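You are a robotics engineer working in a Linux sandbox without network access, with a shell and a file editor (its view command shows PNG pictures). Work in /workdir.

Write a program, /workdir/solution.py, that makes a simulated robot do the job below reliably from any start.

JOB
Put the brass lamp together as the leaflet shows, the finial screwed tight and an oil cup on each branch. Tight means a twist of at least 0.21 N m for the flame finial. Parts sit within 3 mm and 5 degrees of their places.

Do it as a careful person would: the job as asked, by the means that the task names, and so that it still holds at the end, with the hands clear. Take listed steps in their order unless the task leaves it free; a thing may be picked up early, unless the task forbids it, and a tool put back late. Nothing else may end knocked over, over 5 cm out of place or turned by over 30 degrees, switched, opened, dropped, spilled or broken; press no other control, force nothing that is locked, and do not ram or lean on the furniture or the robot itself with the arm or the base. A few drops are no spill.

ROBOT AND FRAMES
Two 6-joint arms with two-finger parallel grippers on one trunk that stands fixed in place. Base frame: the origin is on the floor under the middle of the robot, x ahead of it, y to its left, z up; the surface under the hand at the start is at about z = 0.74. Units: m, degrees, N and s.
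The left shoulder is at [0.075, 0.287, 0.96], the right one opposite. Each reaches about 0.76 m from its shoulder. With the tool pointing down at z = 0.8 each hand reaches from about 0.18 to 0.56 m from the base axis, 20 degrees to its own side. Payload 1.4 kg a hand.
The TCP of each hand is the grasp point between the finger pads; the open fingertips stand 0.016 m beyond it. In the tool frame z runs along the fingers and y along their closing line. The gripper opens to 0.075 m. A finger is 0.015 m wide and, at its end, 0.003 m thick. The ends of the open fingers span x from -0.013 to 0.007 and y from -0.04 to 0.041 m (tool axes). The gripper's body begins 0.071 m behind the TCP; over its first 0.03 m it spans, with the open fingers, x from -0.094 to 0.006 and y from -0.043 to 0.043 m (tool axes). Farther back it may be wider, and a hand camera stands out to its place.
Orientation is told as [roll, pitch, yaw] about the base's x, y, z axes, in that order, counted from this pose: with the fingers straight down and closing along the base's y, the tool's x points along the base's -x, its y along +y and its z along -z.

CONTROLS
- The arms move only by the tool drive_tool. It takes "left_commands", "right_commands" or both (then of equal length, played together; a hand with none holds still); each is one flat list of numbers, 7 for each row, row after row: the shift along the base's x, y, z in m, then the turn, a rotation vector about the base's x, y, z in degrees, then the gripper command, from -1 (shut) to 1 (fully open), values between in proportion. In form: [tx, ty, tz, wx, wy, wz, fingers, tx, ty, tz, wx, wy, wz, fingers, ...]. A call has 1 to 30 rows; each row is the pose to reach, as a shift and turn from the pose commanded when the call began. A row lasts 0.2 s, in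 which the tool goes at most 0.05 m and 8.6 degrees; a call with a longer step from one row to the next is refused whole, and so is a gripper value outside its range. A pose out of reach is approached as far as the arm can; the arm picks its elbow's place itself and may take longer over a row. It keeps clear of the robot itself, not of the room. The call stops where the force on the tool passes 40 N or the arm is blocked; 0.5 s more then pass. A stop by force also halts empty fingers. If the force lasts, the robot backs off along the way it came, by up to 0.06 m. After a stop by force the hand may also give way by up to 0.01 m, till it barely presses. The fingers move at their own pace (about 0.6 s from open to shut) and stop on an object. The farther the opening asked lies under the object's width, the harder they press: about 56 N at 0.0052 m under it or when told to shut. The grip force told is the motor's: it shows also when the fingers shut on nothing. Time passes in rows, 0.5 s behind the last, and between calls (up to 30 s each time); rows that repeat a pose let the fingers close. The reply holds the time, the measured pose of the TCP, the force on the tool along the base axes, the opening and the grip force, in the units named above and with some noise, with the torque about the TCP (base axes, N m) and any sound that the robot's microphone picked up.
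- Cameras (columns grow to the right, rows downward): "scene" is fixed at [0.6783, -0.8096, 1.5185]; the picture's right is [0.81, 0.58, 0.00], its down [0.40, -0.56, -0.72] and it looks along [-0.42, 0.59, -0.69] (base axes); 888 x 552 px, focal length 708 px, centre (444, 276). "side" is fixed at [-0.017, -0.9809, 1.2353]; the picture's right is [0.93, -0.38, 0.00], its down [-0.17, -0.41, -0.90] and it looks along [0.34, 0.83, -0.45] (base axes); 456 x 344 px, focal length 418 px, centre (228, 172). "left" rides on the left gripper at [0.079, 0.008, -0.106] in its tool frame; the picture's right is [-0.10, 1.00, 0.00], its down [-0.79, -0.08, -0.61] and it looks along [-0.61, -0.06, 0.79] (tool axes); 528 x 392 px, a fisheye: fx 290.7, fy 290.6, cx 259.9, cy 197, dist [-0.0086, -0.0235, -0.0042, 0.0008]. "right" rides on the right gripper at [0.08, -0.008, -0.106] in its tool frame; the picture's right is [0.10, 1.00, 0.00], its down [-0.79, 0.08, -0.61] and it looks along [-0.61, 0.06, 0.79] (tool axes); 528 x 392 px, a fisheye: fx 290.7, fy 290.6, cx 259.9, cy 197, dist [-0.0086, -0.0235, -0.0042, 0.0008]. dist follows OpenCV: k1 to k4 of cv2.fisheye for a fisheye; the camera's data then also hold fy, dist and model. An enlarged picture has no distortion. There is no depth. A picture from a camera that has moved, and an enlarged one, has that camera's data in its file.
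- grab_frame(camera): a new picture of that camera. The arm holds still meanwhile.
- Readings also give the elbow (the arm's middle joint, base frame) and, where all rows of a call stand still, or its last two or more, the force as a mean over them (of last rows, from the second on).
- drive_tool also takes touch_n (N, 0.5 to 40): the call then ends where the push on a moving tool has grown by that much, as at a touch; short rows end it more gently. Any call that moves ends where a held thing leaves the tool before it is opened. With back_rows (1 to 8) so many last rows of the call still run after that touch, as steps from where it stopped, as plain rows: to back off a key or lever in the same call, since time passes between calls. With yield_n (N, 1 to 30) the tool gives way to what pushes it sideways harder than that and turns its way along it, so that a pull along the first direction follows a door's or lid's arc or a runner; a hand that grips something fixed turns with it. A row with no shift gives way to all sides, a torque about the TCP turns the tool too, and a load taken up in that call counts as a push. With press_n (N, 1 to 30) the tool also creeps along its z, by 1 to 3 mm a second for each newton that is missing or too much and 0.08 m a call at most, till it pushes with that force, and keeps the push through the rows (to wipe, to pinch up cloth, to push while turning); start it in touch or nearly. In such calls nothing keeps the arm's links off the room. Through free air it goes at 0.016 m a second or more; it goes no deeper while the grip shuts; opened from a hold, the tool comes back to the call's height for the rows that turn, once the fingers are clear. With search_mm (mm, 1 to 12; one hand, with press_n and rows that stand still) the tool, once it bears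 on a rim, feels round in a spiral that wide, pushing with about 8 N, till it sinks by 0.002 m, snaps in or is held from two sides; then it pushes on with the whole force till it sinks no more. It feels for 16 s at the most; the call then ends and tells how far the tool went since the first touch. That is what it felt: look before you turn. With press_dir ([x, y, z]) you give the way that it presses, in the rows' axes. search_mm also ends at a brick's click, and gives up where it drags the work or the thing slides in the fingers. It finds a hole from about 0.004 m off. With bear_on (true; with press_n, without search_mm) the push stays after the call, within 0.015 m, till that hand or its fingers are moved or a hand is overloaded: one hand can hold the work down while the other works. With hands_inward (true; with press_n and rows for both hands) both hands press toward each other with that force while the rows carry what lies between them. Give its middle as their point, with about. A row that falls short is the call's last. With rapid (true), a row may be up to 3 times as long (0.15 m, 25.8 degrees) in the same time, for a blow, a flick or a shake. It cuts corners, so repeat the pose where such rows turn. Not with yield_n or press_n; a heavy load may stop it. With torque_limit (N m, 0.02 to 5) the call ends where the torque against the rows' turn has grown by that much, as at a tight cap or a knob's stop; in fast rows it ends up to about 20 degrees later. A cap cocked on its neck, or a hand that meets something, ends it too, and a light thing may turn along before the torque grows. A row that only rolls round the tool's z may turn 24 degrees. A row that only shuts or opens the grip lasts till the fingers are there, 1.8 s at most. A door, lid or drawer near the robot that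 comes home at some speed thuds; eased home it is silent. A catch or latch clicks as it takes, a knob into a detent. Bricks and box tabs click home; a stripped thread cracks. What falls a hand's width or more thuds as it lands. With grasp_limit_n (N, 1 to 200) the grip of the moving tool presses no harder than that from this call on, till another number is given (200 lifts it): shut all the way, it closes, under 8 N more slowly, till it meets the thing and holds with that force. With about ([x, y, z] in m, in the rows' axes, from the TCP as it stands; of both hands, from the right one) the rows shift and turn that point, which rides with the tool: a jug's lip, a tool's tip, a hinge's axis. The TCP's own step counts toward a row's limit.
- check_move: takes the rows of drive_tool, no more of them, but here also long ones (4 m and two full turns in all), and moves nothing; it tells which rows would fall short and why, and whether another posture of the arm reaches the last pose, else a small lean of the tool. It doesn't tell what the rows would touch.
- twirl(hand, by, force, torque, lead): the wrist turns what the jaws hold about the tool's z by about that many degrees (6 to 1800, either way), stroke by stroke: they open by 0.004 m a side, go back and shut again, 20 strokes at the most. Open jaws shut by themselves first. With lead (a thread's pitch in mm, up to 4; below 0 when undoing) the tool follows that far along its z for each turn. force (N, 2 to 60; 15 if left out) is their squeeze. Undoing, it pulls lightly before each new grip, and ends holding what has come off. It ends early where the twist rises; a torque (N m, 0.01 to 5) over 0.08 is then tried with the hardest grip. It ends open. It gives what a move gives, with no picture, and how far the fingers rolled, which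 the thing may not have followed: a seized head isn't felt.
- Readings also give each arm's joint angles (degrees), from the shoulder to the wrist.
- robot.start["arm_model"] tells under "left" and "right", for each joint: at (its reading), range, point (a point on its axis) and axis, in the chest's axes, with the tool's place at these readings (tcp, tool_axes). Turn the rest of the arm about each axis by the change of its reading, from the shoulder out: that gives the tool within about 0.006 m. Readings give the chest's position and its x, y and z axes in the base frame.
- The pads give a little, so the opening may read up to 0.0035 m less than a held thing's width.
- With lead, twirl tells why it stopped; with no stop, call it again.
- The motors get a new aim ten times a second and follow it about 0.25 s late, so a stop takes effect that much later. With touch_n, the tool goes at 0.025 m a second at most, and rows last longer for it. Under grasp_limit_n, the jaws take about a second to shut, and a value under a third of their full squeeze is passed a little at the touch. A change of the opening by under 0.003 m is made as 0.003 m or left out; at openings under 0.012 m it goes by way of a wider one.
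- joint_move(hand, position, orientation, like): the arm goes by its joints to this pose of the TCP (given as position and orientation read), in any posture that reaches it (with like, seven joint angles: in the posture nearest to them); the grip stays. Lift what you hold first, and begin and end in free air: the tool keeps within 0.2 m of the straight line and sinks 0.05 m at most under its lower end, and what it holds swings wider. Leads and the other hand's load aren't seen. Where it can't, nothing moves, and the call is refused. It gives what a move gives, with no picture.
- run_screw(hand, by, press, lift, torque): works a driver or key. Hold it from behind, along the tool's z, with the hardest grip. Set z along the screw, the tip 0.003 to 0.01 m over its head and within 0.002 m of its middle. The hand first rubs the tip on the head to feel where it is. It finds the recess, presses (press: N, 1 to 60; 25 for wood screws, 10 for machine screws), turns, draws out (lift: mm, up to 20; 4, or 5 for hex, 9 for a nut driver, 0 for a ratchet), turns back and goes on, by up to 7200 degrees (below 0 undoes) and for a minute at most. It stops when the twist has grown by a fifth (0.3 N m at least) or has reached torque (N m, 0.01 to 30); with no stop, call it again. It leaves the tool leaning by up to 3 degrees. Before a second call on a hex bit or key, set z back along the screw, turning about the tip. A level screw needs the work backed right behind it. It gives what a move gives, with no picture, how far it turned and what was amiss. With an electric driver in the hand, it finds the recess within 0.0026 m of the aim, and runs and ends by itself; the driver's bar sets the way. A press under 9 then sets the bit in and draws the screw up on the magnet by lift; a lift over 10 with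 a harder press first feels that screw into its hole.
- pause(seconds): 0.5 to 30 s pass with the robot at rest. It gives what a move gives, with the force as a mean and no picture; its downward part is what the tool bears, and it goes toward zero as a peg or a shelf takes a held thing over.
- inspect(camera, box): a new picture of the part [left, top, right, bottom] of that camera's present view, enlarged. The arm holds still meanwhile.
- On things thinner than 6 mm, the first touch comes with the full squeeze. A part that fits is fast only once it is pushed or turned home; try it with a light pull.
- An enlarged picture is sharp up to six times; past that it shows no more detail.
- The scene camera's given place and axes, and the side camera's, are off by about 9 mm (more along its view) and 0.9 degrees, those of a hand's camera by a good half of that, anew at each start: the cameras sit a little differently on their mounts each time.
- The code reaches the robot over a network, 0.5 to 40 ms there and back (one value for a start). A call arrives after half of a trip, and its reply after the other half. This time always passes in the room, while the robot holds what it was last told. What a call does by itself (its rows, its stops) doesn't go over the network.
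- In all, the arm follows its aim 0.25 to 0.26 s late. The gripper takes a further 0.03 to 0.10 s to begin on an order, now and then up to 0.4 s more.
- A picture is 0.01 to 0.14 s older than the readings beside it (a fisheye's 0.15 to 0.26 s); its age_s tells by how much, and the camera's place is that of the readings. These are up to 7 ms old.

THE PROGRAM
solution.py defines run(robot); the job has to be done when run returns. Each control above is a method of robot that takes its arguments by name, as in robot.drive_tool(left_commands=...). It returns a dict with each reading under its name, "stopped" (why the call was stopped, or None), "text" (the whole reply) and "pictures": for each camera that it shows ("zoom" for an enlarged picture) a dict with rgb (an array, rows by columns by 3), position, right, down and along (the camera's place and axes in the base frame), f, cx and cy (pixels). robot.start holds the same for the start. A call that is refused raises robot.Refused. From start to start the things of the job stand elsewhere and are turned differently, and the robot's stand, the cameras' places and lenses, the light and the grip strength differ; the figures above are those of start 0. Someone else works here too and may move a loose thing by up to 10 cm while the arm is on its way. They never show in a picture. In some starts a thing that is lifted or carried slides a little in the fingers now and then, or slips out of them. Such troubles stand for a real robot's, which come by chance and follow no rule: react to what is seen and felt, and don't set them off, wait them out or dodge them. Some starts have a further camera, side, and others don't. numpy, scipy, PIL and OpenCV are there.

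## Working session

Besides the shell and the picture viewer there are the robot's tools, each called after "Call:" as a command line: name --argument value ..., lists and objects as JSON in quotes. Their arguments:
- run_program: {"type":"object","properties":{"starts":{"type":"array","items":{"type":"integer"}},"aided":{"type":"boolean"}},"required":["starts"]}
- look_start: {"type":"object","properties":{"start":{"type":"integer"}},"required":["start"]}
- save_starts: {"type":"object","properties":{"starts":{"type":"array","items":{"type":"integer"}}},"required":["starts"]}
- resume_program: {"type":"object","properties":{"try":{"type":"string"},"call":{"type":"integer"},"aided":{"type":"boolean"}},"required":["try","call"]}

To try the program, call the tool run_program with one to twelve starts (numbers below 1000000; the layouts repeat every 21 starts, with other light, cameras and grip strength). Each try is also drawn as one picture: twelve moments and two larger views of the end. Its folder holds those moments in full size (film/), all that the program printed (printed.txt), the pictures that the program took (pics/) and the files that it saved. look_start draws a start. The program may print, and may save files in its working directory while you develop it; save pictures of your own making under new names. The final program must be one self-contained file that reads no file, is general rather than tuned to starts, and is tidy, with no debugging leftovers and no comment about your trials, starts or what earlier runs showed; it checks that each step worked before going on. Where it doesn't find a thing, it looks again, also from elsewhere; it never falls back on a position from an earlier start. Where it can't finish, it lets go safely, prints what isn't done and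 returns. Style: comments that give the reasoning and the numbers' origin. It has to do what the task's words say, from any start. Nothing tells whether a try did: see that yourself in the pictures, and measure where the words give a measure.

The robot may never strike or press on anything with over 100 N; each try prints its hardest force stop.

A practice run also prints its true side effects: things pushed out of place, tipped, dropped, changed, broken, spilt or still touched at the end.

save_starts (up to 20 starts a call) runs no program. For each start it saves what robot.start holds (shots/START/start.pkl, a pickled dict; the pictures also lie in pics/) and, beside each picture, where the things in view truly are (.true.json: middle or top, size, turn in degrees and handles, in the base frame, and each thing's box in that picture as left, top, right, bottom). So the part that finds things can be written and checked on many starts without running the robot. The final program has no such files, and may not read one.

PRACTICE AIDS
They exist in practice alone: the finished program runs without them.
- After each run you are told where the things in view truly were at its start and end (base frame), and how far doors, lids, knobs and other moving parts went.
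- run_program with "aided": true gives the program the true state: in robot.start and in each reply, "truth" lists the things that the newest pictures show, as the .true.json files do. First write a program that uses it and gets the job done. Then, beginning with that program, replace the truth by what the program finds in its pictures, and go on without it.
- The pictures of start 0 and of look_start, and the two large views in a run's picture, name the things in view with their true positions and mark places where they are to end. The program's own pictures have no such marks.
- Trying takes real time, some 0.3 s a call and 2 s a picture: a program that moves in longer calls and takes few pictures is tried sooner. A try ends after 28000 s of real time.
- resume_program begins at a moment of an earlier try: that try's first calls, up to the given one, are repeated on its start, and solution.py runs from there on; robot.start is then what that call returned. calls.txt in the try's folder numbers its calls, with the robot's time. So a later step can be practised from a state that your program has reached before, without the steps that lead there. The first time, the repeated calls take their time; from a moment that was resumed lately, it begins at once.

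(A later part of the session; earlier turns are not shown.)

```bash
cd /workdir; ls; wc -l src/*.py
```

```text
pics
runs
shots
solution.py
src
start0
tools
v
   225 src/arm.py
    46 src/arm0.py
    95 src/belief.py
   195 src/bench.py
    39 src/dev.py
    14 src/dims.py
   191 src/edges.py
    63 src/exp.py
   281 src/finding.py
   251 src/fit.py
    83 src/grips.py
   270 src/job.py
   145 src/kin.py
    79 src/models.py
   415 src/moves.py
   127 src/plan.py
   193 src/shapes.py
   118 src/space.py
   202 src/turns.py
    51 src/view.py
  3083 total
```

```bash
cd /workdir; cat src/kin.py src/view.py src/shapes.py
```

```text
import copy
from collections import Counter
from contextlib import contextmanager, suppress
from functools import partial
from itertools import product

import cv2
import numpy as np
from scipy.spatial import ConvexHull, cKDTree
from scipy.spatial.transform import Rotation

TABLE = 0.74                        # height of the table top, from the task
UP = np.array([0.0, 0.0, 1.0])
DOWN = np.diag([-1.0, 1.0, -1.0])   # the tool's axes at orientation [0, 0, 0]
SIDES = ('left', 'right')


class Trouble(Exception):
    """A step did not work out. The caller may try it another way."""


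# --- Poses: 4 x 4 matrices, alone or in stacks ---------------------------------------------------------------

def norm(v):
    return np.linalg.norm(v, axis=-1)


def unit(v):
    v = np.asarray(v, float)
    return v / (norm(v)[..., None] + 1e-12)


def rot(v):
    """Rotation matrix of a rotation vector in radians."""
    v = np.asarray(v, float)
    a = np.sqrt((v * v).sum(-1))[..., None, None] + 1e-9
    K = np.zeros(v.shape + (3,))
    K[..., [2, 0, 1], [1, 2, 0]], K[..., [1, 2, 0], [2, 0, 1]] = v, -v
    return np.eye(3) + np.sin(a) / a * K + (1 - np.cos(a)) / (a * a) * (K @ K)


def rotvec(R):
    return Rotation.from_matrix(R).as_rotvec()


def turn(axis, degrees):
    return rot(unit(axis) * np.radians(degrees)[..., None])


def angle(a, b):
    """Degrees between two directions."""
    return np.degrees(np.arccos(np.clip((unit(a) * unit(b)).sum(-1), -1, 1)))


def heading(v):
    return np.degrees(np.arctan2(v[..., 1], v[..., 0]))


def pose(R=np.eye(3), p=(0, 0, 0)):
    T = np.zeros(np.broadcast_shapes(np.shape(R)[:-2], np.shape(p)[:-1]) + (4, 4))
    T[..., :3, :3], T[..., :3, 3], T[..., 3, 3] = R, p, 1
    return T


def inv(T):
    back = np.swapaxes(T[..., :3, :3], -1, -2)
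    return pose(back, -(back @ T[..., :3, 3:])[..., 0])


def apply(T, points):
    """The points (one, or a list) as each of the poses carries them."""
    points = np.asarray(points)
    return points @ np.swapaxes(T[..., :3, :3], -1, -2) + (T[..., None, :3, 3] if points.ndim > 1 else T[..., :3, 3])


def shifted(T, by):
    return pose(T[..., :3, :3], T[..., :3, 3] + by)


def about(point, R):
    """The turn R about a point."""
    return pose(R, point - R @ point)


def tilted(azimuth, tilt):
    """The tool leaning by tilt from straight down, its fingers toward azimuth and its camera underneath."""
    return turn(UP, azimuth) @ turn([0, -1, 0], tilt) @ DOWN


# --- The arms' geometry, in closed form: lengths and joint ranges as robot.start['arm_model'] gives them -----

SHOULDER = {'left': np.array([0.06, 0.3, 0.96]), 'right': np.array([0.06, -0.3, 0.96])}
MIRROR = {'left': -1.0, 'right': 1.0}
UPPER, FORE, FORE_BEND, WRIST = 0.264, 0.2523, np.radians(13.76), 0.074
TCP = np.array([0.044, 0.0, 0.1663])        # from the wrist's middle, in tool axes
Q_LOW = np.array([-148, -88, 2, -88, 2, -118.0])
Q_HIGH = np.array([173, 118, 175, 88, 178, 118.0])


def forward(side, q):
    """For six joint angles: the tool's pose, a point on each joint's axis, and these axes."""
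    s = MIRROR[side]
    a = np.moveaxis(np.radians(q), -1, 0)[..., None]
    out = np.cos(a[0]) * [1, 0, 0] + np.sin(a[0]) * [0, s, 0]
    across = np.cross(UP, out)

    def link(pitch):
        return out * np.sin(pitch) + UP * np.cos(pitch)

    shoulder = SHOULDER[side] + 0.02 * out
    elbow = shoulder + UPPER * link(a[1])
    knuckle = elbow + FORE * link(a[1] + a[2] - FORE_BEND)
    u, w = link(a[1] + a[2] + a[3]), link(a[1] + a[2] + a[3] + np.pi / 2)
    wrist = knuckle + WRIST * u
    z = u * np.sin(a[4]) + s * across * np.cos(a[4])
    x = w * np.cos(a[5]) + s * np.cross(z, w) * np.sin(a[5])
    R = np.stack([x, np.cross(z, x), z], -1)
    return (pose(R, wrist + R @ TCP), np.stack([SHOULDER[side] + 0 * out, shoulder, elbow, knuckle, wrist, wrist], -2),
            np.stack([s * UP + 0 * out, across, across, across, s * w, s * z], -2))


def inverse(side, T):
    """Joint angles for a tool pose, and the room left: degrees to a joint's end or mm to full stretch."""
    s = MIRROR[side]
    R = T[..., :3, :3]
    W = T[..., :3, 3] - R @ TCP - SHOULDER[side]
    out = unit(W * [1, 1, 0])
    x, z = R[..., 0], R[..., 2]
    sideways = np.arcsin(np.clip((z * np.cross(UP, out)).sum(-1), -1, 1))
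    pitch = np.arctan2((z * out).sum(-1), z[..., 2])
    pitch = np.where(pitch < -np.pi / 3, pitch + 2 * np.pi, pitch)
    w = out * np.cos(pitch)[..., None] - UP * np.sin(pitch)[..., None]
    roll = np.arctan2((x * np.cross(z, w)).sum(-1), (x * w).sum(-1))
    r, v = norm(W[..., :2]) - 0.02 - WRIST * np.sin(pitch), W[..., 2] - WRIST * np.cos(pitch)
    span = np.hypot(r, v)
    bend = np.arccos(np.clip((span ** 2 - UPPER ** 2 - FORE ** 2) / (2 * UPPER * FORE), -1, 1))
    lift = np.arctan2(r, v) - np.arctan2(FORE * np.sin(bend), UPPER + FORE * np.cos(bend))
    q = np.degrees(np.stack([s * np.arctan2(W[..., 1], W[..., 0]), lift, bend + FORE_BEND,
                             pitch - lift - bend - FORE_BEND, np.pi / 2 - s * sideways, s * roll], -1))
    return q, np.minimum(np.minimum(q - Q_LOW, Q_HIGH - q).min(-1), (UPPER + FORE - span) * 1000)


def read_pose(reply, side):
    R = Rotation.from_euler('xyz', reply[side + '_orientation'], degrees=True).as_matrix() @ DOWN
    return pose(R, reply[side + '_position'])
from kin import *


def sample(image, px):
    """The image's values at the pixels; outside it, zero."""
    x, y = np.moveaxis(np.rint(px).astype(int), -1, 0)
    h, w = image.shape
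    return image[np.clip(y, 0, h - 1), np.clip(x, 0, w - 1)] * ((x >= 0) & (x < w) & (y >= 0) & (y < h))


class View:
    """One picture with its lens."""

    def __init__(self, pic):
        self.rgb = pic['rgb']
        self.h, self.w = self.rgb.shape[:2]
        U, _, Vt = np.linalg.svd(np.stack([pic['right'], pic['down'], pic['along']], 1))
        self.read = pose(U @ Vt, pic['position'])
        self.f, self.c = pic['f'], np.array([pic['cx'], pic['cy']])
        self.dist = pic.get('dist')
        if self.dist is None:
            self.c = self.c - 0.5
        self.levels = []

    def level(self, k):
        """The picture, smoothed against grain and halved k times."""
        while len(self.levels) <= k:
            self.levels.append(cv2.pyrDown(self.levels[-1]) if self.levels else
                               cv2.GaussianBlur(self.rgb.astype(np.float32), (0, 0), 0.8))
        return self.levels[k]

    def project(self, P):
        """Pixels of points given in the camera's axes."""
        if self.dist is None:
            return P[..., :2] / np.maximum(P[..., 2:], 1e-3) * self.f + self.c
        r = np.hypot(P[..., 0], P[..., 1]) + 1e-9
        a = np.minimum(np.arctan2(r, P[..., 2]), 1.45)
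        k, b = self.dist, a * a
        return P[..., :2] * (self.f * a * (1 + b * (k[0] + b * (k[1] + b * (k[2] + b * k[3])))) / r)[..., None] + self.c

    def rays(self, px):
        m = (np.asarray(px, float) - self.c) / self.f
        if self.dist is not None:
            d = np.hypot(m[..., 0], m[..., 1]) + 1e-9
            a, k = d, self.dist
            for _ in range(8):
                b = a * a
                a = np.minimum(d / (1 + b * (k[0] + b * (k[1] + b * (k[2] + b * k[3])))), 1.45)
            m = m * (np.tan(a) / d)[..., None]
        v = np.concatenate([m, np.ones_like(m[..., :1])], -1)
        return v / np.linalg.norm(v, axis=-1, keepdims=True)
from view import *

BRASS, HOLE, CREASE, PLAIN = range(4)


class Shape:
    """A solid made of convex pieces, with the sharp edges that show inside its outline."""

    def __init__(self, kind=BRASS):
        self.kind = kind
        self.pts, self.hulls, self.lines = np.zeros((0, 3)), [], []
        self.planes = self.cloud = None
        self.mouth = np.inf

    def points(self, mm):
        mm = np.asarray(mm, float)
        index = len(self.pts) + np.arange(mm.size // 3).reshape(mm.shape[:-1])
        self.pts = np.vstack([self.pts, mm.reshape(-1, 3) / 1000])
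        return index

    def piece(self, mm):
        self.hulls.append(self.points(mm).ravel())
        return self

    def lathe(self, profile, at=(0, 0), n=36):
        """A turned body from (radius, height) pairs, cut into convex pieces at its hollows."""
        rings = self.points([circle(r, z, n, at) for r, z in profile])
        d = np.diff(np.array(profile, float), axis=0)
        hollows = 1 + np.flatnonzero(d[:-1, 0] * d[1:, 1] - d[:-1, 1] * d[1:, 0] < 0)
        cuts = [0, *hollows, len(profile) - 1]
        self.hulls += [rings[a:b + 1].ravel() for a, b in zip(cuts, cuts[1:])]
        return self

    def edge(self, mm, kind, facing=1):
        """A closed sharp edge, counter-clockwise from above, on a face that looks up (1) or down (-1)."""
        i = self.points(mm)[::facing]
        self.lines.append(np.stack([i, np.roll(i, -1), 0 * i + kind, 0 * i + facing], 1))
        return self

    def finish(self):
        self.lines = np.vstack(self.lines) if self.lines else np.zeros((0, 4), int)
        self.centre = (self.pts.min(0) + self.pts.max(0)) / 2
        self.radius = np.linalg.norm(self.pts - self.centre, axis=1).max()
        self.detail = 0.0015 if self.kind == PLAIN else self.radius / 14
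        return self

    def bounds(self):
        """Supporting planes of each piece: its own faces where they are few, else an even choice of them."""
        if self.planes is None:
            planes, balls = [], []
            for h in self.hulls:
                P = self.pts[h]
                hull = ConvexHull(P, qhull_options='QJ')
                tri = P[hull.simplices]
                area = np.linalg.norm(np.cross(tri[:, 1] - tri[:, 0], tri[:, 2] - tri[:, 0]), axis=1)
                normals = hull.equations[:, :3]
                chosen, near = [], np.full(len(normals), -1.0)
                for _ in range(48):
                    chosen.append(normals[np.argmax((1 - near) * area ** 0.25)])
                    near = np.maximum(near, normals @ chosen[-1])
                N = np.array(chosen)
                planes.append(np.column_stack([N, (P @ N.T).max(0)]))
                c = (P.min(0) + P.max(0)) / 2
                balls.append([*c, np.linalg.norm(P - c, axis=1).max()])
            self.planes, self.balls = np.array(planes), np.array(balls)
        return self.planes, self.balls

    def skin(self):
        """Points about 2 mm apart on the surface. The mouths of the bowls stay open."""
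        if self.cloud is None:
            step, found = max(0.002, self.radius / 25), []
            for h in self.hulls:
                hull = ConvexHull(self.pts[h], qhull_options='QJ')
                for corners in self.pts[h][hull.simplices]:
                    if np.abs(corners[:, 2] - self.mouth).max() > 0.0003:
                        n = int(norm(corners - np.roll(corners, 1, 0)).max() / step * 1.5) + 1
                        i, j = np.triu_indices(n + 1)
                        found.append(np.stack([i, j - i, n - j], 1) / n @ corners)
            found = np.vstack(found)
            self.cloud = found[np.unique(np.rint(found / step), axis=0, return_index=True)[1]]
        return self.cloud

    def hides(self, eye, X, margin):
        """Which of the points X the shape, grown by margin, hides from the eye (all in its own axes)."""
        out = np.zeros(len(X), bool)
        D = X - eye
        L2 = (D * D).sum(1)
        c = self.centre - eye
        t = np.clip(D @ c / L2, 0, 1)
        if not (np.linalg.norm(D * t[:, None] - c, axis=1) < self.radius + margin).any():
            return out
        planes, balls = self.bounds()
        C = balls[:, :3] - eye
        along = D @ C.T
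        t = np.clip(along / L2[:, None], 0, 1)
        i, h = np.nonzero((C * C).sum(1) - 2 * t * along + t * t * L2[:, None] < (balls[:, 3] + margin) ** 2)
        room = (planes[..., 3] + margin - planes[..., :3] @ eye)[h]
        rate = np.einsum('ijk,ik->ij', planes[h, :, :3], D[i])
        t = room / np.where(np.abs(rate) < 1e-12, 1e-12, rate)
        enter = np.where(rate < 0, t, 0).max(1)
        leave = np.where(rate >= 0, t, 1).min(1)
        out[i[enter < leave]] = True
        return out

    def flat(self, T, size):
        """Outline polygons and mask as a pinhole camera aimed at the shape sees them; T: shape in the camera."""
        P = apply(T, self.pts)
        z = unit(apply(T, self.centre))
        x = unit(np.cross([0, 1, 0], z))
        Q = P @ np.stack([x, np.cross(z, x), z], 1)
        U = Q[:, :2] / np.maximum(Q[:, 2:], 0.01)
        U -= U.min(0)
        U = (U * (size / U.max()) + 4).astype(np.float32)
        mask = np.zeros((size + 9, size + 9), np.uint8)
        loops = [h[cv2.convexHull(U[h], returnPoints=False)[:, 0]] for h in self.hulls]
        fixed = (U * 16).astype(np.int32)
        for loop in loops:
            cv2.fillConvexPoly(mask, fixed[loop], 1, cv2.LINE_8, 4)
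        return P, U, loops, mask

    def contour(self, view, T, count, ends=False):
        """About count points of the outline and as many again, at most, of the sharp edges.

        Gives their ends and share along the model's edges, their pixels, outward normals and kinds."""
        P, U, loops, mask = self.flat(T, 360)
        a, b = np.concatenate(loops), np.concatenate([np.roll(loop, -1) for loop in loops])
        i, t = spaced(np.linalg.norm(U[b] - U[a], axis=1), 1300 / count)
        a, b = a[i], b[i]
        d = U[b] - U[a]
        out = d[:, ::-1] * [1, -1] / np.linalg.norm(d, axis=1, keepdims=True)
        probe = np.rint(U[a] + d * t[:, None] + 2.0 * out).astype(int)
        keep = mask[probe[:, 1], probe[:, 0]] == 0
        a, b, t = a[keep], b[keep], t[keep]
        kind = np.full(len(a), self.kind)
        if len(self.lines):
            eye = inv(T)[:3, 3]
            sight = eye - self.pts[self.lines[:, 0]]
            L = self.lines[sight[:, 2] * self.lines[:, 3] > 0.12 * np.linalg.norm(sight, axis=1)]
            if len(L):
                i, u = spaced(np.linalg.norm(U[L[:, 1]] - U[L[:, 0]], axis=1), 1000 / count)
                L = L[i]
                X = self.pts[L[:, 0]] * (1 - u[:, None]) + self.pts[L[:, 1]] * u[:, None]
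                keep = ~self.hides(eye, X + np.outer(L[:, 3], [0, 0, 0.0004]), -0.0003)
                a, b = np.concatenate([a, L[keep, 1]]), np.concatenate([b, L[keep, 0]])
                t, kind = np.concatenate([t, 1 - u[keep]]), np.concatenate([kind, L[keep, 2]])
        D = P[b] - P[a]
        X = P[a] + D * t[:, None]
        px = view.project(X)
        d = view.project(X + 0.01 * D) - px
        normal = d[:, ::-1] * [1, -1] / (np.linalg.norm(d, axis=1, keepdims=True) + 1e-12)
        if ends: return a, b, t, px, normal, kind  # DEV
        return self.pts[a] * (1 - t[:, None]) + self.pts[b] * t[:, None], px, normal, kind


def spaced(lengths, step):
    """Evenly spaced places along a chain of edges: edge numbers and shares."""
    ends = np.cumsum(lengths)
    s = np.arange(step / 2, ends[-1], step)
    i = np.searchsorted(ends, s)
    return i, 1 - (ends[i] - s) / lengths[i]


def circle(r, z, n=36, at=(0, 0)):
    a = np.arange(n) * 2 * np.pi / n
    return np.stack([at[0] + r * np.cos(a), at[1] + r * np.sin(a), 0 * a + z], 1)


def ball(r, n=60):
    z = 1 - (2 * np.arange(n) + 1) / n
    a = np.arange(n) * 2.399963
    return r * np.stack([np.sqrt(1 - z * z) * np.cos(a), np.sqrt(1 - z * z) * np.sin(a), z], 1)


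def rounded_box(low, high, r):
    low, high = np.array(low, float), np.array(high, float)
    corner = np.array([[1, 0, 0], [0, 1, 0], [0, 0, 1], [.71, .71, 0], [.71, 0, .71], [0, .71, .71], [.58, .58, .58]])
    signs = np.array([[x, y, z] for x in (-1, 1) for y in (-1, 1) for z in (-1, 1)])
    return (low + high) / 2 + signs[:, None] * ((high - low) / 2 - r + r * corner)


def lobed(shape, levels, floor):
    """A five-lipped bowl. Each level: height, and the radii 0, 3, 12, 24 and 36 degrees from a lip."""
    angles = np.radians([0, 3, 12, 24, 36, 48, 60, 69] + 72 * np.arange(5)[:, None]).ravel()
    rings = []
    for z, *radii in levels:
        r = np.tile(np.array(radii)[[0, 1, 2, 3, 4, 3, 2, 1]], 5)
        rings.append(np.stack([r * np.cos(angles), r * np.sin(angles), 0 * r + z], 1))
    index = shape.points(rings)
    base = shape.points([circle(r, z, 20) for r, z in floor]).ravel()
    shape.hulls.append(np.concatenate([base, index.reshape(-1, 5, 8)[:, :, 2:7].ravel()]))
    shape.hulls += [index[:, np.arange(8 * k - 2, 8 * k + 3)].ravel() for k in range(5)]
    shape.mouth = levels[-1][0] / 1000
    return shape.edge(rings[-1], CREASE)
```

```bash
cd /workdir; cat src/models.py src/dims.py src/belief.py src/edges.py src/dev.py
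```

```text
from shapes import *
from dims import DIMS


def mirrored(half, height):
    return list(half) + [(r, height - z) for r, z in half[::-1]]


def bore(s, r, height):
    return s.edge(circle(r, height, 24), HOLE).edge(circle(r, 0, 24), HOLE, -1)


def build(name, d):
    s = Shape(PLAIN if name in ('rod', 'finger') else BRASS)
    if name == 'foot':
        s.lathe(d, n=48).edge(circle(*d[-1]), CREASE)
    elif name == 'rod':
        s.lathe(d, n=24)
    elif name == 'dish':
        bore(s.lathe(d[:5], n=48).lathe([(d[5][0], 9), *d[5:7]]), d[7][0], 20).edge(circle(*d[4], 48), CREASE)
        s.mouth = d[4][1] / 1000
    elif name in ('stout', 'slim'):
        h = 40 if name == 'stout' else 50
        bore(s.lathe(mirrored(d[:-1], h)), d[-1][0], h)
    elif name == 'bead':
        bore(s.lathe(mirrored(d[:-1], 14)[:4] + mirrored(d[:-1], 14)[5:]), d[-1][0], 14)
    elif name == 'ring':
        (R, h), (r0, r1), (w, b) = d
        bore(s.lathe([(R, 0), (R, h)], n=48), b, h).edge(circle(R, h, 48), CREASE)
        for k in range(4):
            s.edge(np.array([[r0, -w, h], [r1, -w, h], [r1, w, h], [r0, w, h]]) @ turn(UP, 90 * k).T, HOLE)
    elif name == 'bowl':
        bore(lobed(s, d[2:4], d[:2]).lathe([(d[4][0], 16), *d[4:6]]), d[6][0], 26)
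    elif name == 'cup':
        lobed(s.lathe(d[:4], n=24), d[5:7], d[3:5]).edge(circle(d[7][0], 0, 24), HOLE, -1)
    elif name == 'finial':
        s.lathe(d[:6]).edge(circle(d[12][0], 0, 24), HOLE, -1)
        t, c = d[11]
        s.piece([[sx * (w - k), sy * (t - c + k), z - k * (i == 4)] for i, (w, z) in enumerate(d[6:11])
                 for k in (0, c) for sx in (-1, 1) for sy in (-1, 1)])
    elif name == 'branch':
        (a, b, depth), (x0, x1, w, h), (r,) = d[:3]
        s.piece(rounded_box((-a, -b, -depth), (a, b, 0), 1.2)).piece(rounded_box((x0, -w, 0), (x1, w, h), 1.5))
        joints = [s.points(ball(r) + [x, 0, z]) for x, z in d[3:11]]
        s.hulls += [np.concatenate(pair) for pair in zip(joints, joints[1:])]
        at = (d[11][0], 0)
        s.lathe(d[12:15], at, 24).lathe([(d[15][0], d[14][1]), *d[15:17]], at, 16)
        x, z, r, t = d[17]
        s.piece([circle(r, y, 16)[:, [0, 2, 1]] + [x, 0, z] for y in (-t, t)])
    elif name == 'finger':
        cuts = [s.points([[front, gap, z], [back, gap, z], [back, gap + u, z], [front, gap + t, z]])
                for z, front, back, gap, t, u in d]
        s.hulls += [np.concatenate(pair) for pair in zip(cuts, cuts[1:])]
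    return s.finish()


def flipped(shape):
    """The mirror image across the plane y = 0."""
    s = Shape(shape.kind)
    s.pts, s.hulls = shape.pts * [1, -1, 1], shape.hulls
    return s.finish()


SHAPE = {name: build(name, d) for name, d in DIMS.items()}
SHAPE['thumb'] = flipped(SHAPE['finger'])
SHAPE['tip'] = Shape(PLAIN).lathe([(4.0, 185), *DIMS['rod'][2:]], n=24).finish()
# Two things that are only in the way: the wooden block, and the leaflet, an A3 sheet that leans back by 30 degrees.
SHAPE['block'] = Shape(PLAIN).piece(rounded_box((-47.5, -95, 0), (47.5, 95, 18), 0.3)).finish()
SHAPE['leaflet'] = Shape(PLAIN).piece(rounded_box((0, -210, 4), (4, 210, 301), 0.3) @ turn([0, 1, 0], 30).T).finish()
SHAPE['palm'] = Shape(PLAIN).piece(rounded_box((-100, -62, -85), (12, 62, -50), 1)).finish()


def jaws(width):
    """Both fingers at an opening, as one shape."""
    s = Shape(PLAIN)
    for sign in (1, -1):
        s.hulls += [len(s.pts) + h for h in SHAPE['finger'].hulls]
        s.pts = np.vstack([s.pts, (SHAPE['finger'].pts + [0, width / 2, 0]) * [1, sign, 1]])
    return s.finish()
DIMS = {
 'foot': [(74.7, 2.3), (74.89, 6.68), (64.0, 8.0), (61.0, 11.0), (60.01, 15.62), (48.25, 20.61), (34.14, 26.34), (19.0, 32.0), (19.0, 36.0), (22.48, 37.03), (21.05, 40.52)],
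 'rod': [(3.97, 41.0), (3.98, 205.0), (3.97, 205.2), (3.8, 217.31), (2.93, 219.0)],
 'dish': [(10.0, 0.0), (27.0, 1.6), (41.0, 4.6), (49.94, 10.5), (50.07, 11.01), (12.0, 19.0), (11.0, 20.0), (4.48, 20.0)],
 'stout': [(10.46, -0.0), (11.48, 1.69), (9.9, 4.91), (7.25, 7.48), (11.09, 9.63), (10.05, 10.93), (16.59, 14.87), (19.36, 17.52), (4.52, 40.0)],
 'slim': [(10.47, -0.0), (11.48, 1.68), (8.04, 7.71), (7.9, 9.88), (11.04, 12.0), (8.74, 13.87), (11.25, 18.67), (13.19, 22.27), (4.52, 50.0)],
 'ring': [(28.99, 18.0), (12.14, 24.8), (4.83, 4.52)],
 'bead': [(9.88, 0.0), (13.37, 1.97), (14.94, 5.01), (14.91, 7.0), (4.56, 14.0)],
 'bowl': [(12.0, 0.0), (30.8, 3.0), (8.7, 42.5, 42.4, 38.8, 37.6, 37.2), (16.3, 51.7, 51.4, 45.1, 43.3, 43.3), (12.0, 25.0), (11.0, 26.0), (4.46, 26.0)],
 'cup': [(11.61, 0.0), (12.21, 0.61), (8.72, 6.55), (8.38, 10.02), (15.78, 12.91), (16.14, 18.5, 19.59, 18.91, 18.99, 17.5), (28.0, 25.07, 24.86, 22.39, 21.48, 21.6), (3.8, 0.0)],
 'finial': [(11.65, -0.0), (13.06, 1.35), (12.85, 9.94), (7.67, 14.34), (6.08, 16.29), (5.88, 20.66), (6.5, 19.21), (15.14, 29.41), (15.51, 33.55), (10.54, 45.83), (0.83, 58.39), (3.0, 0.6), (4.47, 0.0)],
 'branch': [(5.91, 4.39, 16.0), (-3.83, 9.8, 5.78, 16.44), (4.98,), (3.87, 14.08), (10.59, 25.03), (15.86, 26.89), (26.6, 25.51), (36.23, 8.67), (45.08, 7.28), (54.52, 8.06), (59.06, 13.95), (59.91,), (6.0, 16.71), (9.93, 19.62), (9.95, 21.72), (3.97, 28.61), (2.6, 30.66), (19.79, 15.34, 6.99, 1.42)],
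 'finger': [(16.0, 4.79, -4.66, 0.0, 1.8, 1.8), (14.4, 6.33, -6.33, -0.24, 2.72, 2.31), (-12.92, 6.59, -30.9, 0.69, 6.58, 4.0), (-35.0, 6.9, -52.97, 1.97, 14.29, 6.0), (-56.0, 8.22, -85.0, 2.88, 20.8, 10.0)],
}
from models import *


# --- What is known of every pose, and how well ---------------------------------------------------------------

def doubt(shift, degrees, axes=np.eye(3)):
    """Covariance of a pose from its doubts (m, degrees) along the given axes."""
    C = np.zeros((6, 6))
    C[:3, :3] = axes * np.square(shift) @ axes.T
    C[3:, 3:] = axes * np.square(np.radians(degrees)) @ axes.T
    return C


def lever(r):
    """How the small motion (shift, turn) of one point shows at another, r away on the same body."""
    J = np.eye(6)
    J[:3, 3:] = [[0, r[2], -r[1]], [-r[2], 0, r[0]], [r[1], -r[0], 0]]
    return J


def difference(T, base):
    return np.concatenate([T[:3, 3] - base[:3, 3], rotvec(T[:3, :3] @ base[:3, :3].T)])


def nudged(T, x):
    return pose(rot(x[3:]) @ T[:3, :3], T[:3, 3] + x[:3])


class Belief:
    """One Kalman filter over the cameras, the arms' errors and the parts.

    A picture only tells where a thing is against its camera. The filter shares each such reading out, so
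    that a look at a known part also corrects the arm that carries the camera."""

    def __init__(self):
        self.members, self.cov = [], np.zeros((0, 0))

    def enrol(self, member, size):
        self.members.append(member)
        self.cov = np.pad(self.cov, (0, size))
        return slice(len(self.cov) - size, len(self.cov))

    def against(self, frame, other, at):
        """How the frame moves against the other (or the room) at a point, for each unknown."""
        return frame.motion(at) - (other.motion(at) if other else 0)

    def spread(self, frame, other, at):
        H = self.against(frame, other, at)
        return H @ self.cov @ H.T

    def learn(self, frame, other, T, A, b):
        """Take in a reading: near the pose T, the frame's log likelihood has slope b and curvature A."""
        seen = inv(other.T) @ T
        moved = np.zeros(len(self.cov))
        for _ in range(3):
            H = self.against(frame, other, frame.T[:3, 3])
            gain = self.cov @ H.T @ np.linalg.inv(np.eye(6) + A @ H @ self.cov @ H.T)
            step = gain @ (b + A @ (difference(other.T @ seen, frame.T) + H @ moved)) - moved
            moved += step
            for member in self.members:
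                member.nudge(step[member.index])
        self.cov = self.cov - gain @ A @ H @ self.cov
        self.cov = (self.cov + self.cov.T) / 2


class Frame:
    """A pose that rides on a parent frame, or stands in the room."""

    def __init__(self, belief, T, cov, parent=None):
        self.belief, self.index = belief, belief.enrol(self, 6)
        self.put(T, cov, parent)

    @property
    def T(self):
        return self.parent.T @ self.local if self.parent else self.local

    def axes(self):
        return np.kron(np.eye(2), self.parent.T[:3, :3] if self.parent else np.eye(3))

    def put(self, T, cov, parent=None):
        """Forget the past: the frame is at T with that doubt, both in base axes."""
        self.parent, self.local = parent, inv(parent.T) @ T if parent else T.copy()
        self.belief.cov[self.index] = self.belief.cov[:, self.index] = 0
        self.loosen(cov)

    def loosen(self, cov):
        self.belief.cov[self.index, self.index] += self.axes().T @ cov @ self.axes()

    def nudge(self, x):
        self.local = nudged(self.local, x)

    def motion(self, at):
        J = self.parent.motion(at) if self.parent else np.zeros((6, len(self.belief.cov)))
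        J[:, self.index] = lever(at - self.T[:3, 3]) @ self.axes()
        return J
from belief import *
from dev import *


# --- Fitting a shape to the edges in a picture ---------------------------------------------------------------

def brassiness(rgb):
    """Brass takes the blue out of whatever it mirrors, even the dark table; nothing else near it does."""
    return np.log((rgb[..., 1] + 5) / (rgb[..., 2] + 5))


def edge_score(inner, outer, step, kind):
    """How well a change of colour suits an edge of that kind, 0 to 1. step: the change right at the place."""
    light = (inner.sum(-1) + outer.sum(-1)) / 6 + 25
    sharp = np.sqrt((step * step).sum(-1)) / light
    sharp = sharp / (sharp + 0.12)
    b = brassiness(inner)
    within = np.clip(0.5 + 2.5 * b, 0.35, 1)    # never nothing: at a grazing angle brass looks white
    brass = within * (0.55 + 0.45 * np.clip((b - brassiness(outer)) / 0.35, -0.6, 1))
    hole = np.clip((outer[..., 1] - inner[..., 1]) / light * 2.5, 0, 1)
    return sharp * np.choose(kind, [brass, hole, 0.6 * within, 0.8])


class Trace:
    """The edges of one shape in one picture, pulled from a first guess onto what the picture shows.

    camera and guess are poses in the base frame, cov is the doubt of the guess against the camera, and
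    hidden(eye, points) tells which points other things hide."""
    POINTS = 110        # along a whole outline
    READINGS = 25       # errors of neighbouring points go together: an outline is worth about so many
    BLUR = 0.0006       # radians by which a camera's blur may swell a bright thing
    SLACK = 0.0002      # m: how far the real edges lie off the drawn shapes

    def __init__(self, view, camera, shape, guess, cov, hidden):
        self.view, self.camera, self.shape, self.hidden = view, camera, shape, hidden
        self.guess, self.cov, self.T = guess, cov, guess
        self.quality = self.surprise = self.share = 0.0

    def draw(self):
        """Lay out points along the visible edges; false if there are too few."""
        view, seen = self.view, inv(self.camera) @ self.T
        centre = apply(seen, self.shape.centre)
        if centre[2] < 0.02:
            return False
        X, px, normal, kind = self.shape.contour(view, seen, self.POINTS)
        keep = (px > 2).all(1) & (px < [view.w - 3, view.h - 3]).all(1)
        if keep.any():
            keep[keep] = ~self.hidden(self.camera[:3, 3], apply(self.T, X[keep]))
        self.X, self.px, self.normal, self.kind = X[keep], px[keep], normal[keep], kind[keep]
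        self.share = keep.mean()
        self.scale = view.f / np.linalg.norm(centre)
        self.sigma = np.hypot(0.35, self.SLACK * self.scale)
        return keep.sum() > 11

    def probe(self, reach):
        """Score the picture along each point's normal, reach pixels either way, and keep the peaks."""
        k = int(np.clip(np.ceil(np.log2(reach / 12)), 0, 3))
        n = int(np.ceil(reach / 2 ** k)) + 3
        s = np.arange(-n, n + 1.0)
        at = (self.px[:, None] / 2 ** k + self.normal[:, None] * s[:, None]).astype(np.float32)
        line = cv2.remap(self.view.level(k), at[..., 0], at[..., 1], cv2.INTER_LINEAR,
                         borderMode=cv2.BORDER_REPLICATE)
        step = line[:, 3:-1] - line[:, 1:-3]
        score = edge_score(line[:, :-4], line[:, 4:], step, self.kind[:, None])
        g = np.sqrt((step * step).sum(-1))
        before, here, after = g[:, :-2], g[:, 1:-1], g[:, 2:]
        peak = (here >= before) & (here > after)
        self.score = score[:, 1:-1] * peak
        self.place = (s[3:-3] + 0.5 * (before - after) / np.where(peak, before - 2 * here + after, 1e9)) * 2 ** k
        self.grain = 2 ** k

    def offsets(self):
        """How far the points are now from where they were drawn, and how that changes with the pose."""
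        world = apply(self.T, self.X)
        P = (world - self.camera[:3, 3]) @ self.camera[:3, :3]
        px = self.view.project(P[:, None] + 1e-5 * np.eye(4, 3))
        slope = np.einsum('ij,njk->nki', self.camera[:3, :3], (px[:, :3] - px[:, 3:]) / 1e-5)
        return px[:, 3] - self.px, np.concatenate([slope, np.cross((world - self.T[:3, 3])[:, None], slope)], 2)

    def match(self, width):
        """Pair each point with the best peak about width pixels near; gives slopes, gaps and weights."""
        moved, slope = self.offsets()
        width = max(width, 1.2 * self.grain, 2 * self.sigma)
        gap = self.place - (moved * self.normal).sum(1)[:, None]
        pull = self.score / (1 + (gap / width) ** 2) ** 2
        best = np.arange(len(gap)), pull.argmax(1)
        self.gap, self.found = gap[best], self.score[best]
        weight = pull[best] * self.READINGS / self.POINTS / max(self.sigma, 0.3 * width) ** 2
        return np.einsum('nk,nki->ni', self.normal, slope), self.gap, weight

    def solve(self, J, gap, weight, swell=0.0):
        """One step of least squares between the gaps and the first guess.

        The whole outline may be swollen by some pixels, so a thin thing's width says little of its distance."""
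        self.A, b = J.T @ (J * weight[:, None]), J.T @ (weight * gap)
        if swell:
            alike = weight * (self.kind != CREASE)
            share = J.T @ alike / (alike.sum() + swell ** -2)
            self.A, b = self.A - np.outer(share, J.T @ alike), b - share * (alike @ gap)
        before = difference(self.T, self.guess)
        pull = np.linalg.solve(np.eye(6) + self.A @ self.cov, b + self.A @ before)
        after = self.cov @ pull
        self.T, self.b, self.surprise = nudged(self.guess, after), pull, float(pull @ after)

    def shift(self, by):
        """Move the shape so that its outline shifts by so many pixels."""
        for _ in range(2):
            moved, slope = self.offsets()
            weight = 1 / len(moved) / (1 + 0.0005 * self.scale) ** 2
            self.solve(slope.reshape(-1, 6), (by - moved).ravel(), np.full(moved.size, weight))

    def refine(self, reaches):
        """Draw, match and solve, looking ever less far (m) for the edges. Gives the share borne out."""
        self.quality = 0.0
        for reach in reaches:
            if not self.draw():
                return 0.0
            reach = max(reach * self.scale, 3.0)
            self.probe(reach)
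            for share in (0.6, 0.35, 0.2):
                self.solve(*self.match(share * reach), np.hypot(0.6 * self.sigma, self.BLUR * self.view.f))
        self.match(0)
        self.quality = float(np.mean(np.clip(self.found / 0.3, 0, 1) * (np.abs(self.gap) < 1 + 1.6 * self.sigma)))
        return self.quality

    def slide(self, reach):
        """The best few shifts of the whole outline within reach pixels."""
        detail = min(self.shape.detail * self.scale, reach / 5)
        k = int(np.clip(np.floor(np.log2(max(detail, 1))), 0, 3))
        n = int(np.ceil(reach / 2 ** k))
        at = np.rint(self.px / 2 ** k).astype(int)
        low, pad = at.min(0), n + 3
        high = at.max(0) + 2 * pad + 1
        image = cv2.copyMakeBorder(self.view.level(k), pad, pad + 1, pad, pad + 1, cv2.BORDER_REPLICATE)
        image = image[low[1]:high[1], low[0]:high[0]]
        at = at - low + pad
        steps = np.array([[1, 0], [1, 1], [0, 1], [-1, 1], [-1, 0], [-1, -1], [0, -1], [1, -1]])
        way = np.rint(np.arctan2(self.normal[:, 1], self.normal[:, 0]) * 4 / np.pi).astype(int) % 8
        total = np.zeros((2 * n + 1, 2 * n + 1), np.float32)
        for w, kind in set(zip(way, self.kind)):
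            mine = at[(way == w) & (self.kind == kind)]
            (x0, y0), (x1, y1), (dx, dy) = mine.min(0) - n - 1, mine.max(0) + n + 2, steps[w]
            inner, outer = image[y0 - dy:y1 - dy, x0 - dx:x1 - dx], image[y0 + dy:y1 + dy, x0 + dx:x1 + dx]
            along = image[y0 + dx:y1 + dx, x0 - dy:x1 - dy] - image[y0 - dx:y1 - dx, x0 + dy:x1 + dy]
            step = outer - inner
            a, b = (step * step).sum(-1), (along * along).sum(-1)
            score = (edge_score(inner, outer, step, kind) * a / (a + 2 * b + 4)).astype(np.float32)
            score = (score + cv2.dilate(score, np.ones((3, 3)))) / 2
            for x, y in mine - [x0, y0]:
                total += score[y - n:y + n + 1, x - n:x + n + 1]
        grid = np.arange(-n, n + 1) * 2.0 ** k
        total = total * (1 - 0.2 * (grid ** 2 + grid[:, None] ** 2) / reach ** 2)
        y, x = np.nonzero(total >= cv2.dilate(total, np.ones((5, 5))))
        order = np.argsort(-total[y, x])[:3]
        return [np.array([grid[x[i]], grid[y[i]]]) for i in order if total[y[i], x[i]] > 0.6 * total.max()]

    @property
    def worth(self):
        """Quality, less a toll for lying far outside the doubt of the guess."""
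        return self.quality - 0.01 * max(self.surprise - 8, 0)

    def search(self, starts=()):
        """The best fit within the doubt of the guess, begun from the guess and from any further poses."""
        best = copy.copy(self)
        for T in (self.guess, *starts):
            self.T = T
            if not self.draw():
                continue
            slope = self.offsets()[1].mean(0)
            reach = 3.5 * np.sqrt(np.linalg.eigvalsh(slope @ self.cov @ slope.T)[-1] + 1e-9)
            near = reach < max(0.002 * self.scale, 3)
            for by in [None] if near else self.slide(min(reach + 2, 250)):
                trial = copy.copy(self)
                if by is not None:
                    trial.shift(by)
                trial.refine((0.002, 0.001) if near and not starts else (0.003, 0.002, 0.001))
                best = trial if trial.worth > best.worth else best
                if best.worth > 0.85:
                    return best
        return best.polished()

    def polished(self):
        """Shake a middling fit: it may have caught on the inner edge of a rim, a millimetre or two off."""
        best, draw = self, np.random.default_rng(0)
        for _ in range(8):
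            if 0.4 < best.worth < 0.85:
                trial, ray = copy.copy(best), best.T[:3, 3] - self.camera[:3, 3]
                trial.T = nudged(best.T, draw.normal(0, [0.001] * 3 + [0.015, 0.015, 0.04]) + np.r_[ray, 0, 0, 0] * draw.normal(0, 0.015))
                trial.refine((0.0015, 0.001))
                best = trial if trial.worth > best.worth else best
        return best
import os, time, cv2, numpy as np
np.set_printoptions(precision=1, suppress=True, linewidth=170)
class DEV:
    f = None; n = 0; calls = 0; on = True; t0 = time.time(); pics = True; dump = False
def log(*a):
    if not DEV.on: return
    if DEV.f is None: DEV.f = open('log.txt', 'w')
    print('%4d' % DEV.calls, *[round(float(x), 2) if isinstance(x, (float, np.floating)) else x for x in a], file=DEV.f, flush=True)
def show(t, name, need):
    if not DEV.on: return
    DEV.n += 1
    d = (t.T[:3, 3] - t.guess[:3, 3]) * 1000
    log('   fit#%d %s %s q %.2f sur %.0f share %.2f' % (DEV.n, getattr(t.view, 'name', ''), name, t.quality, t.surprise, t.share), d, '' if t.worth >= need else 'REJECTED')
    if DEV.dump==2 and t.view.dist is None and name!='jaws' and t.scale>2500:
        import pickle; os.makedirs('dump',exist_ok=True); v=t.view
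        pickle.dump(dict(name=name,png=cv2.imencode('.png',v.rgb)[1],f=v.f,c=v.c,C=t.camera,T=t.T,q=t.quality,cam=v.name,solids=getattr(t.hidden,'solids',None)),open('dump/%04d.pkl'%DEV.n,'wb'))
    if not DEV.pics or not hasattr(t, 'px') or not len(t.px): return
    import copy
    t = copy.copy(t)
    if not t.draw(): return
    t.probe(4); t.match(0)
    c = (t.px.min(0) + t.px.max(0)) / 2; h = np.ptp(t.px, axis=0).max() * .7 + 8; s = 300 / (2 * h)
    im = cv2.warpAffine(t.view.rgb[:, :, ::-1].copy(), np.array([[s, 0, 150 - c[0] * s], [0, s, 150 - c[1] * s]]), (300, 300))
    for p, g, f in zip(t.px, t.gap, t.found):
        ok = f > 0.15 and abs(g) < 1 + 1.6 * t.sigma
        cv2.circle(im, tuple(np.rint(((p - c) * s + 150) * 16).astype(int)), 16, (0, 255, 0) if ok else (255, 0, 255), -1, cv2.LINE_AA, 4)
    os.makedirs('fits', exist_ok=True); cv2.imwrite('fits/%04d.jpg' % DEV.n, im, [cv2.IMWRITE_JPEG_QUALITY, 85])
def bend(arm, behind, way, n):
    if DEV.on and os.path.exists('log.txt'):
        with open('bend.txt', 'a') as f: print(arm.side, arm.held.kind if arm.holds() else 'none', n, *np.round(np.r_[arm.q, behind, way, arm.droop(arm.q)], 3), file=f)
DEV.bend = bend
class Counted:
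    def __init__(self, robot): self.robot = robot; self.start = robot.start; self.Refused = robot.Refused; self.truth = robot.start.get('truth')
    def __getattr__(self, name):
        def call(**kw):
            r = getattr(self.robot, name)(**kw); DEV.calls += 1; self.last = r
            if 'ound' in r.get('text', ''): log('SOUND', [l for l in r['text'].split('\n') if 'ound' in l])
            return r
        return call
```

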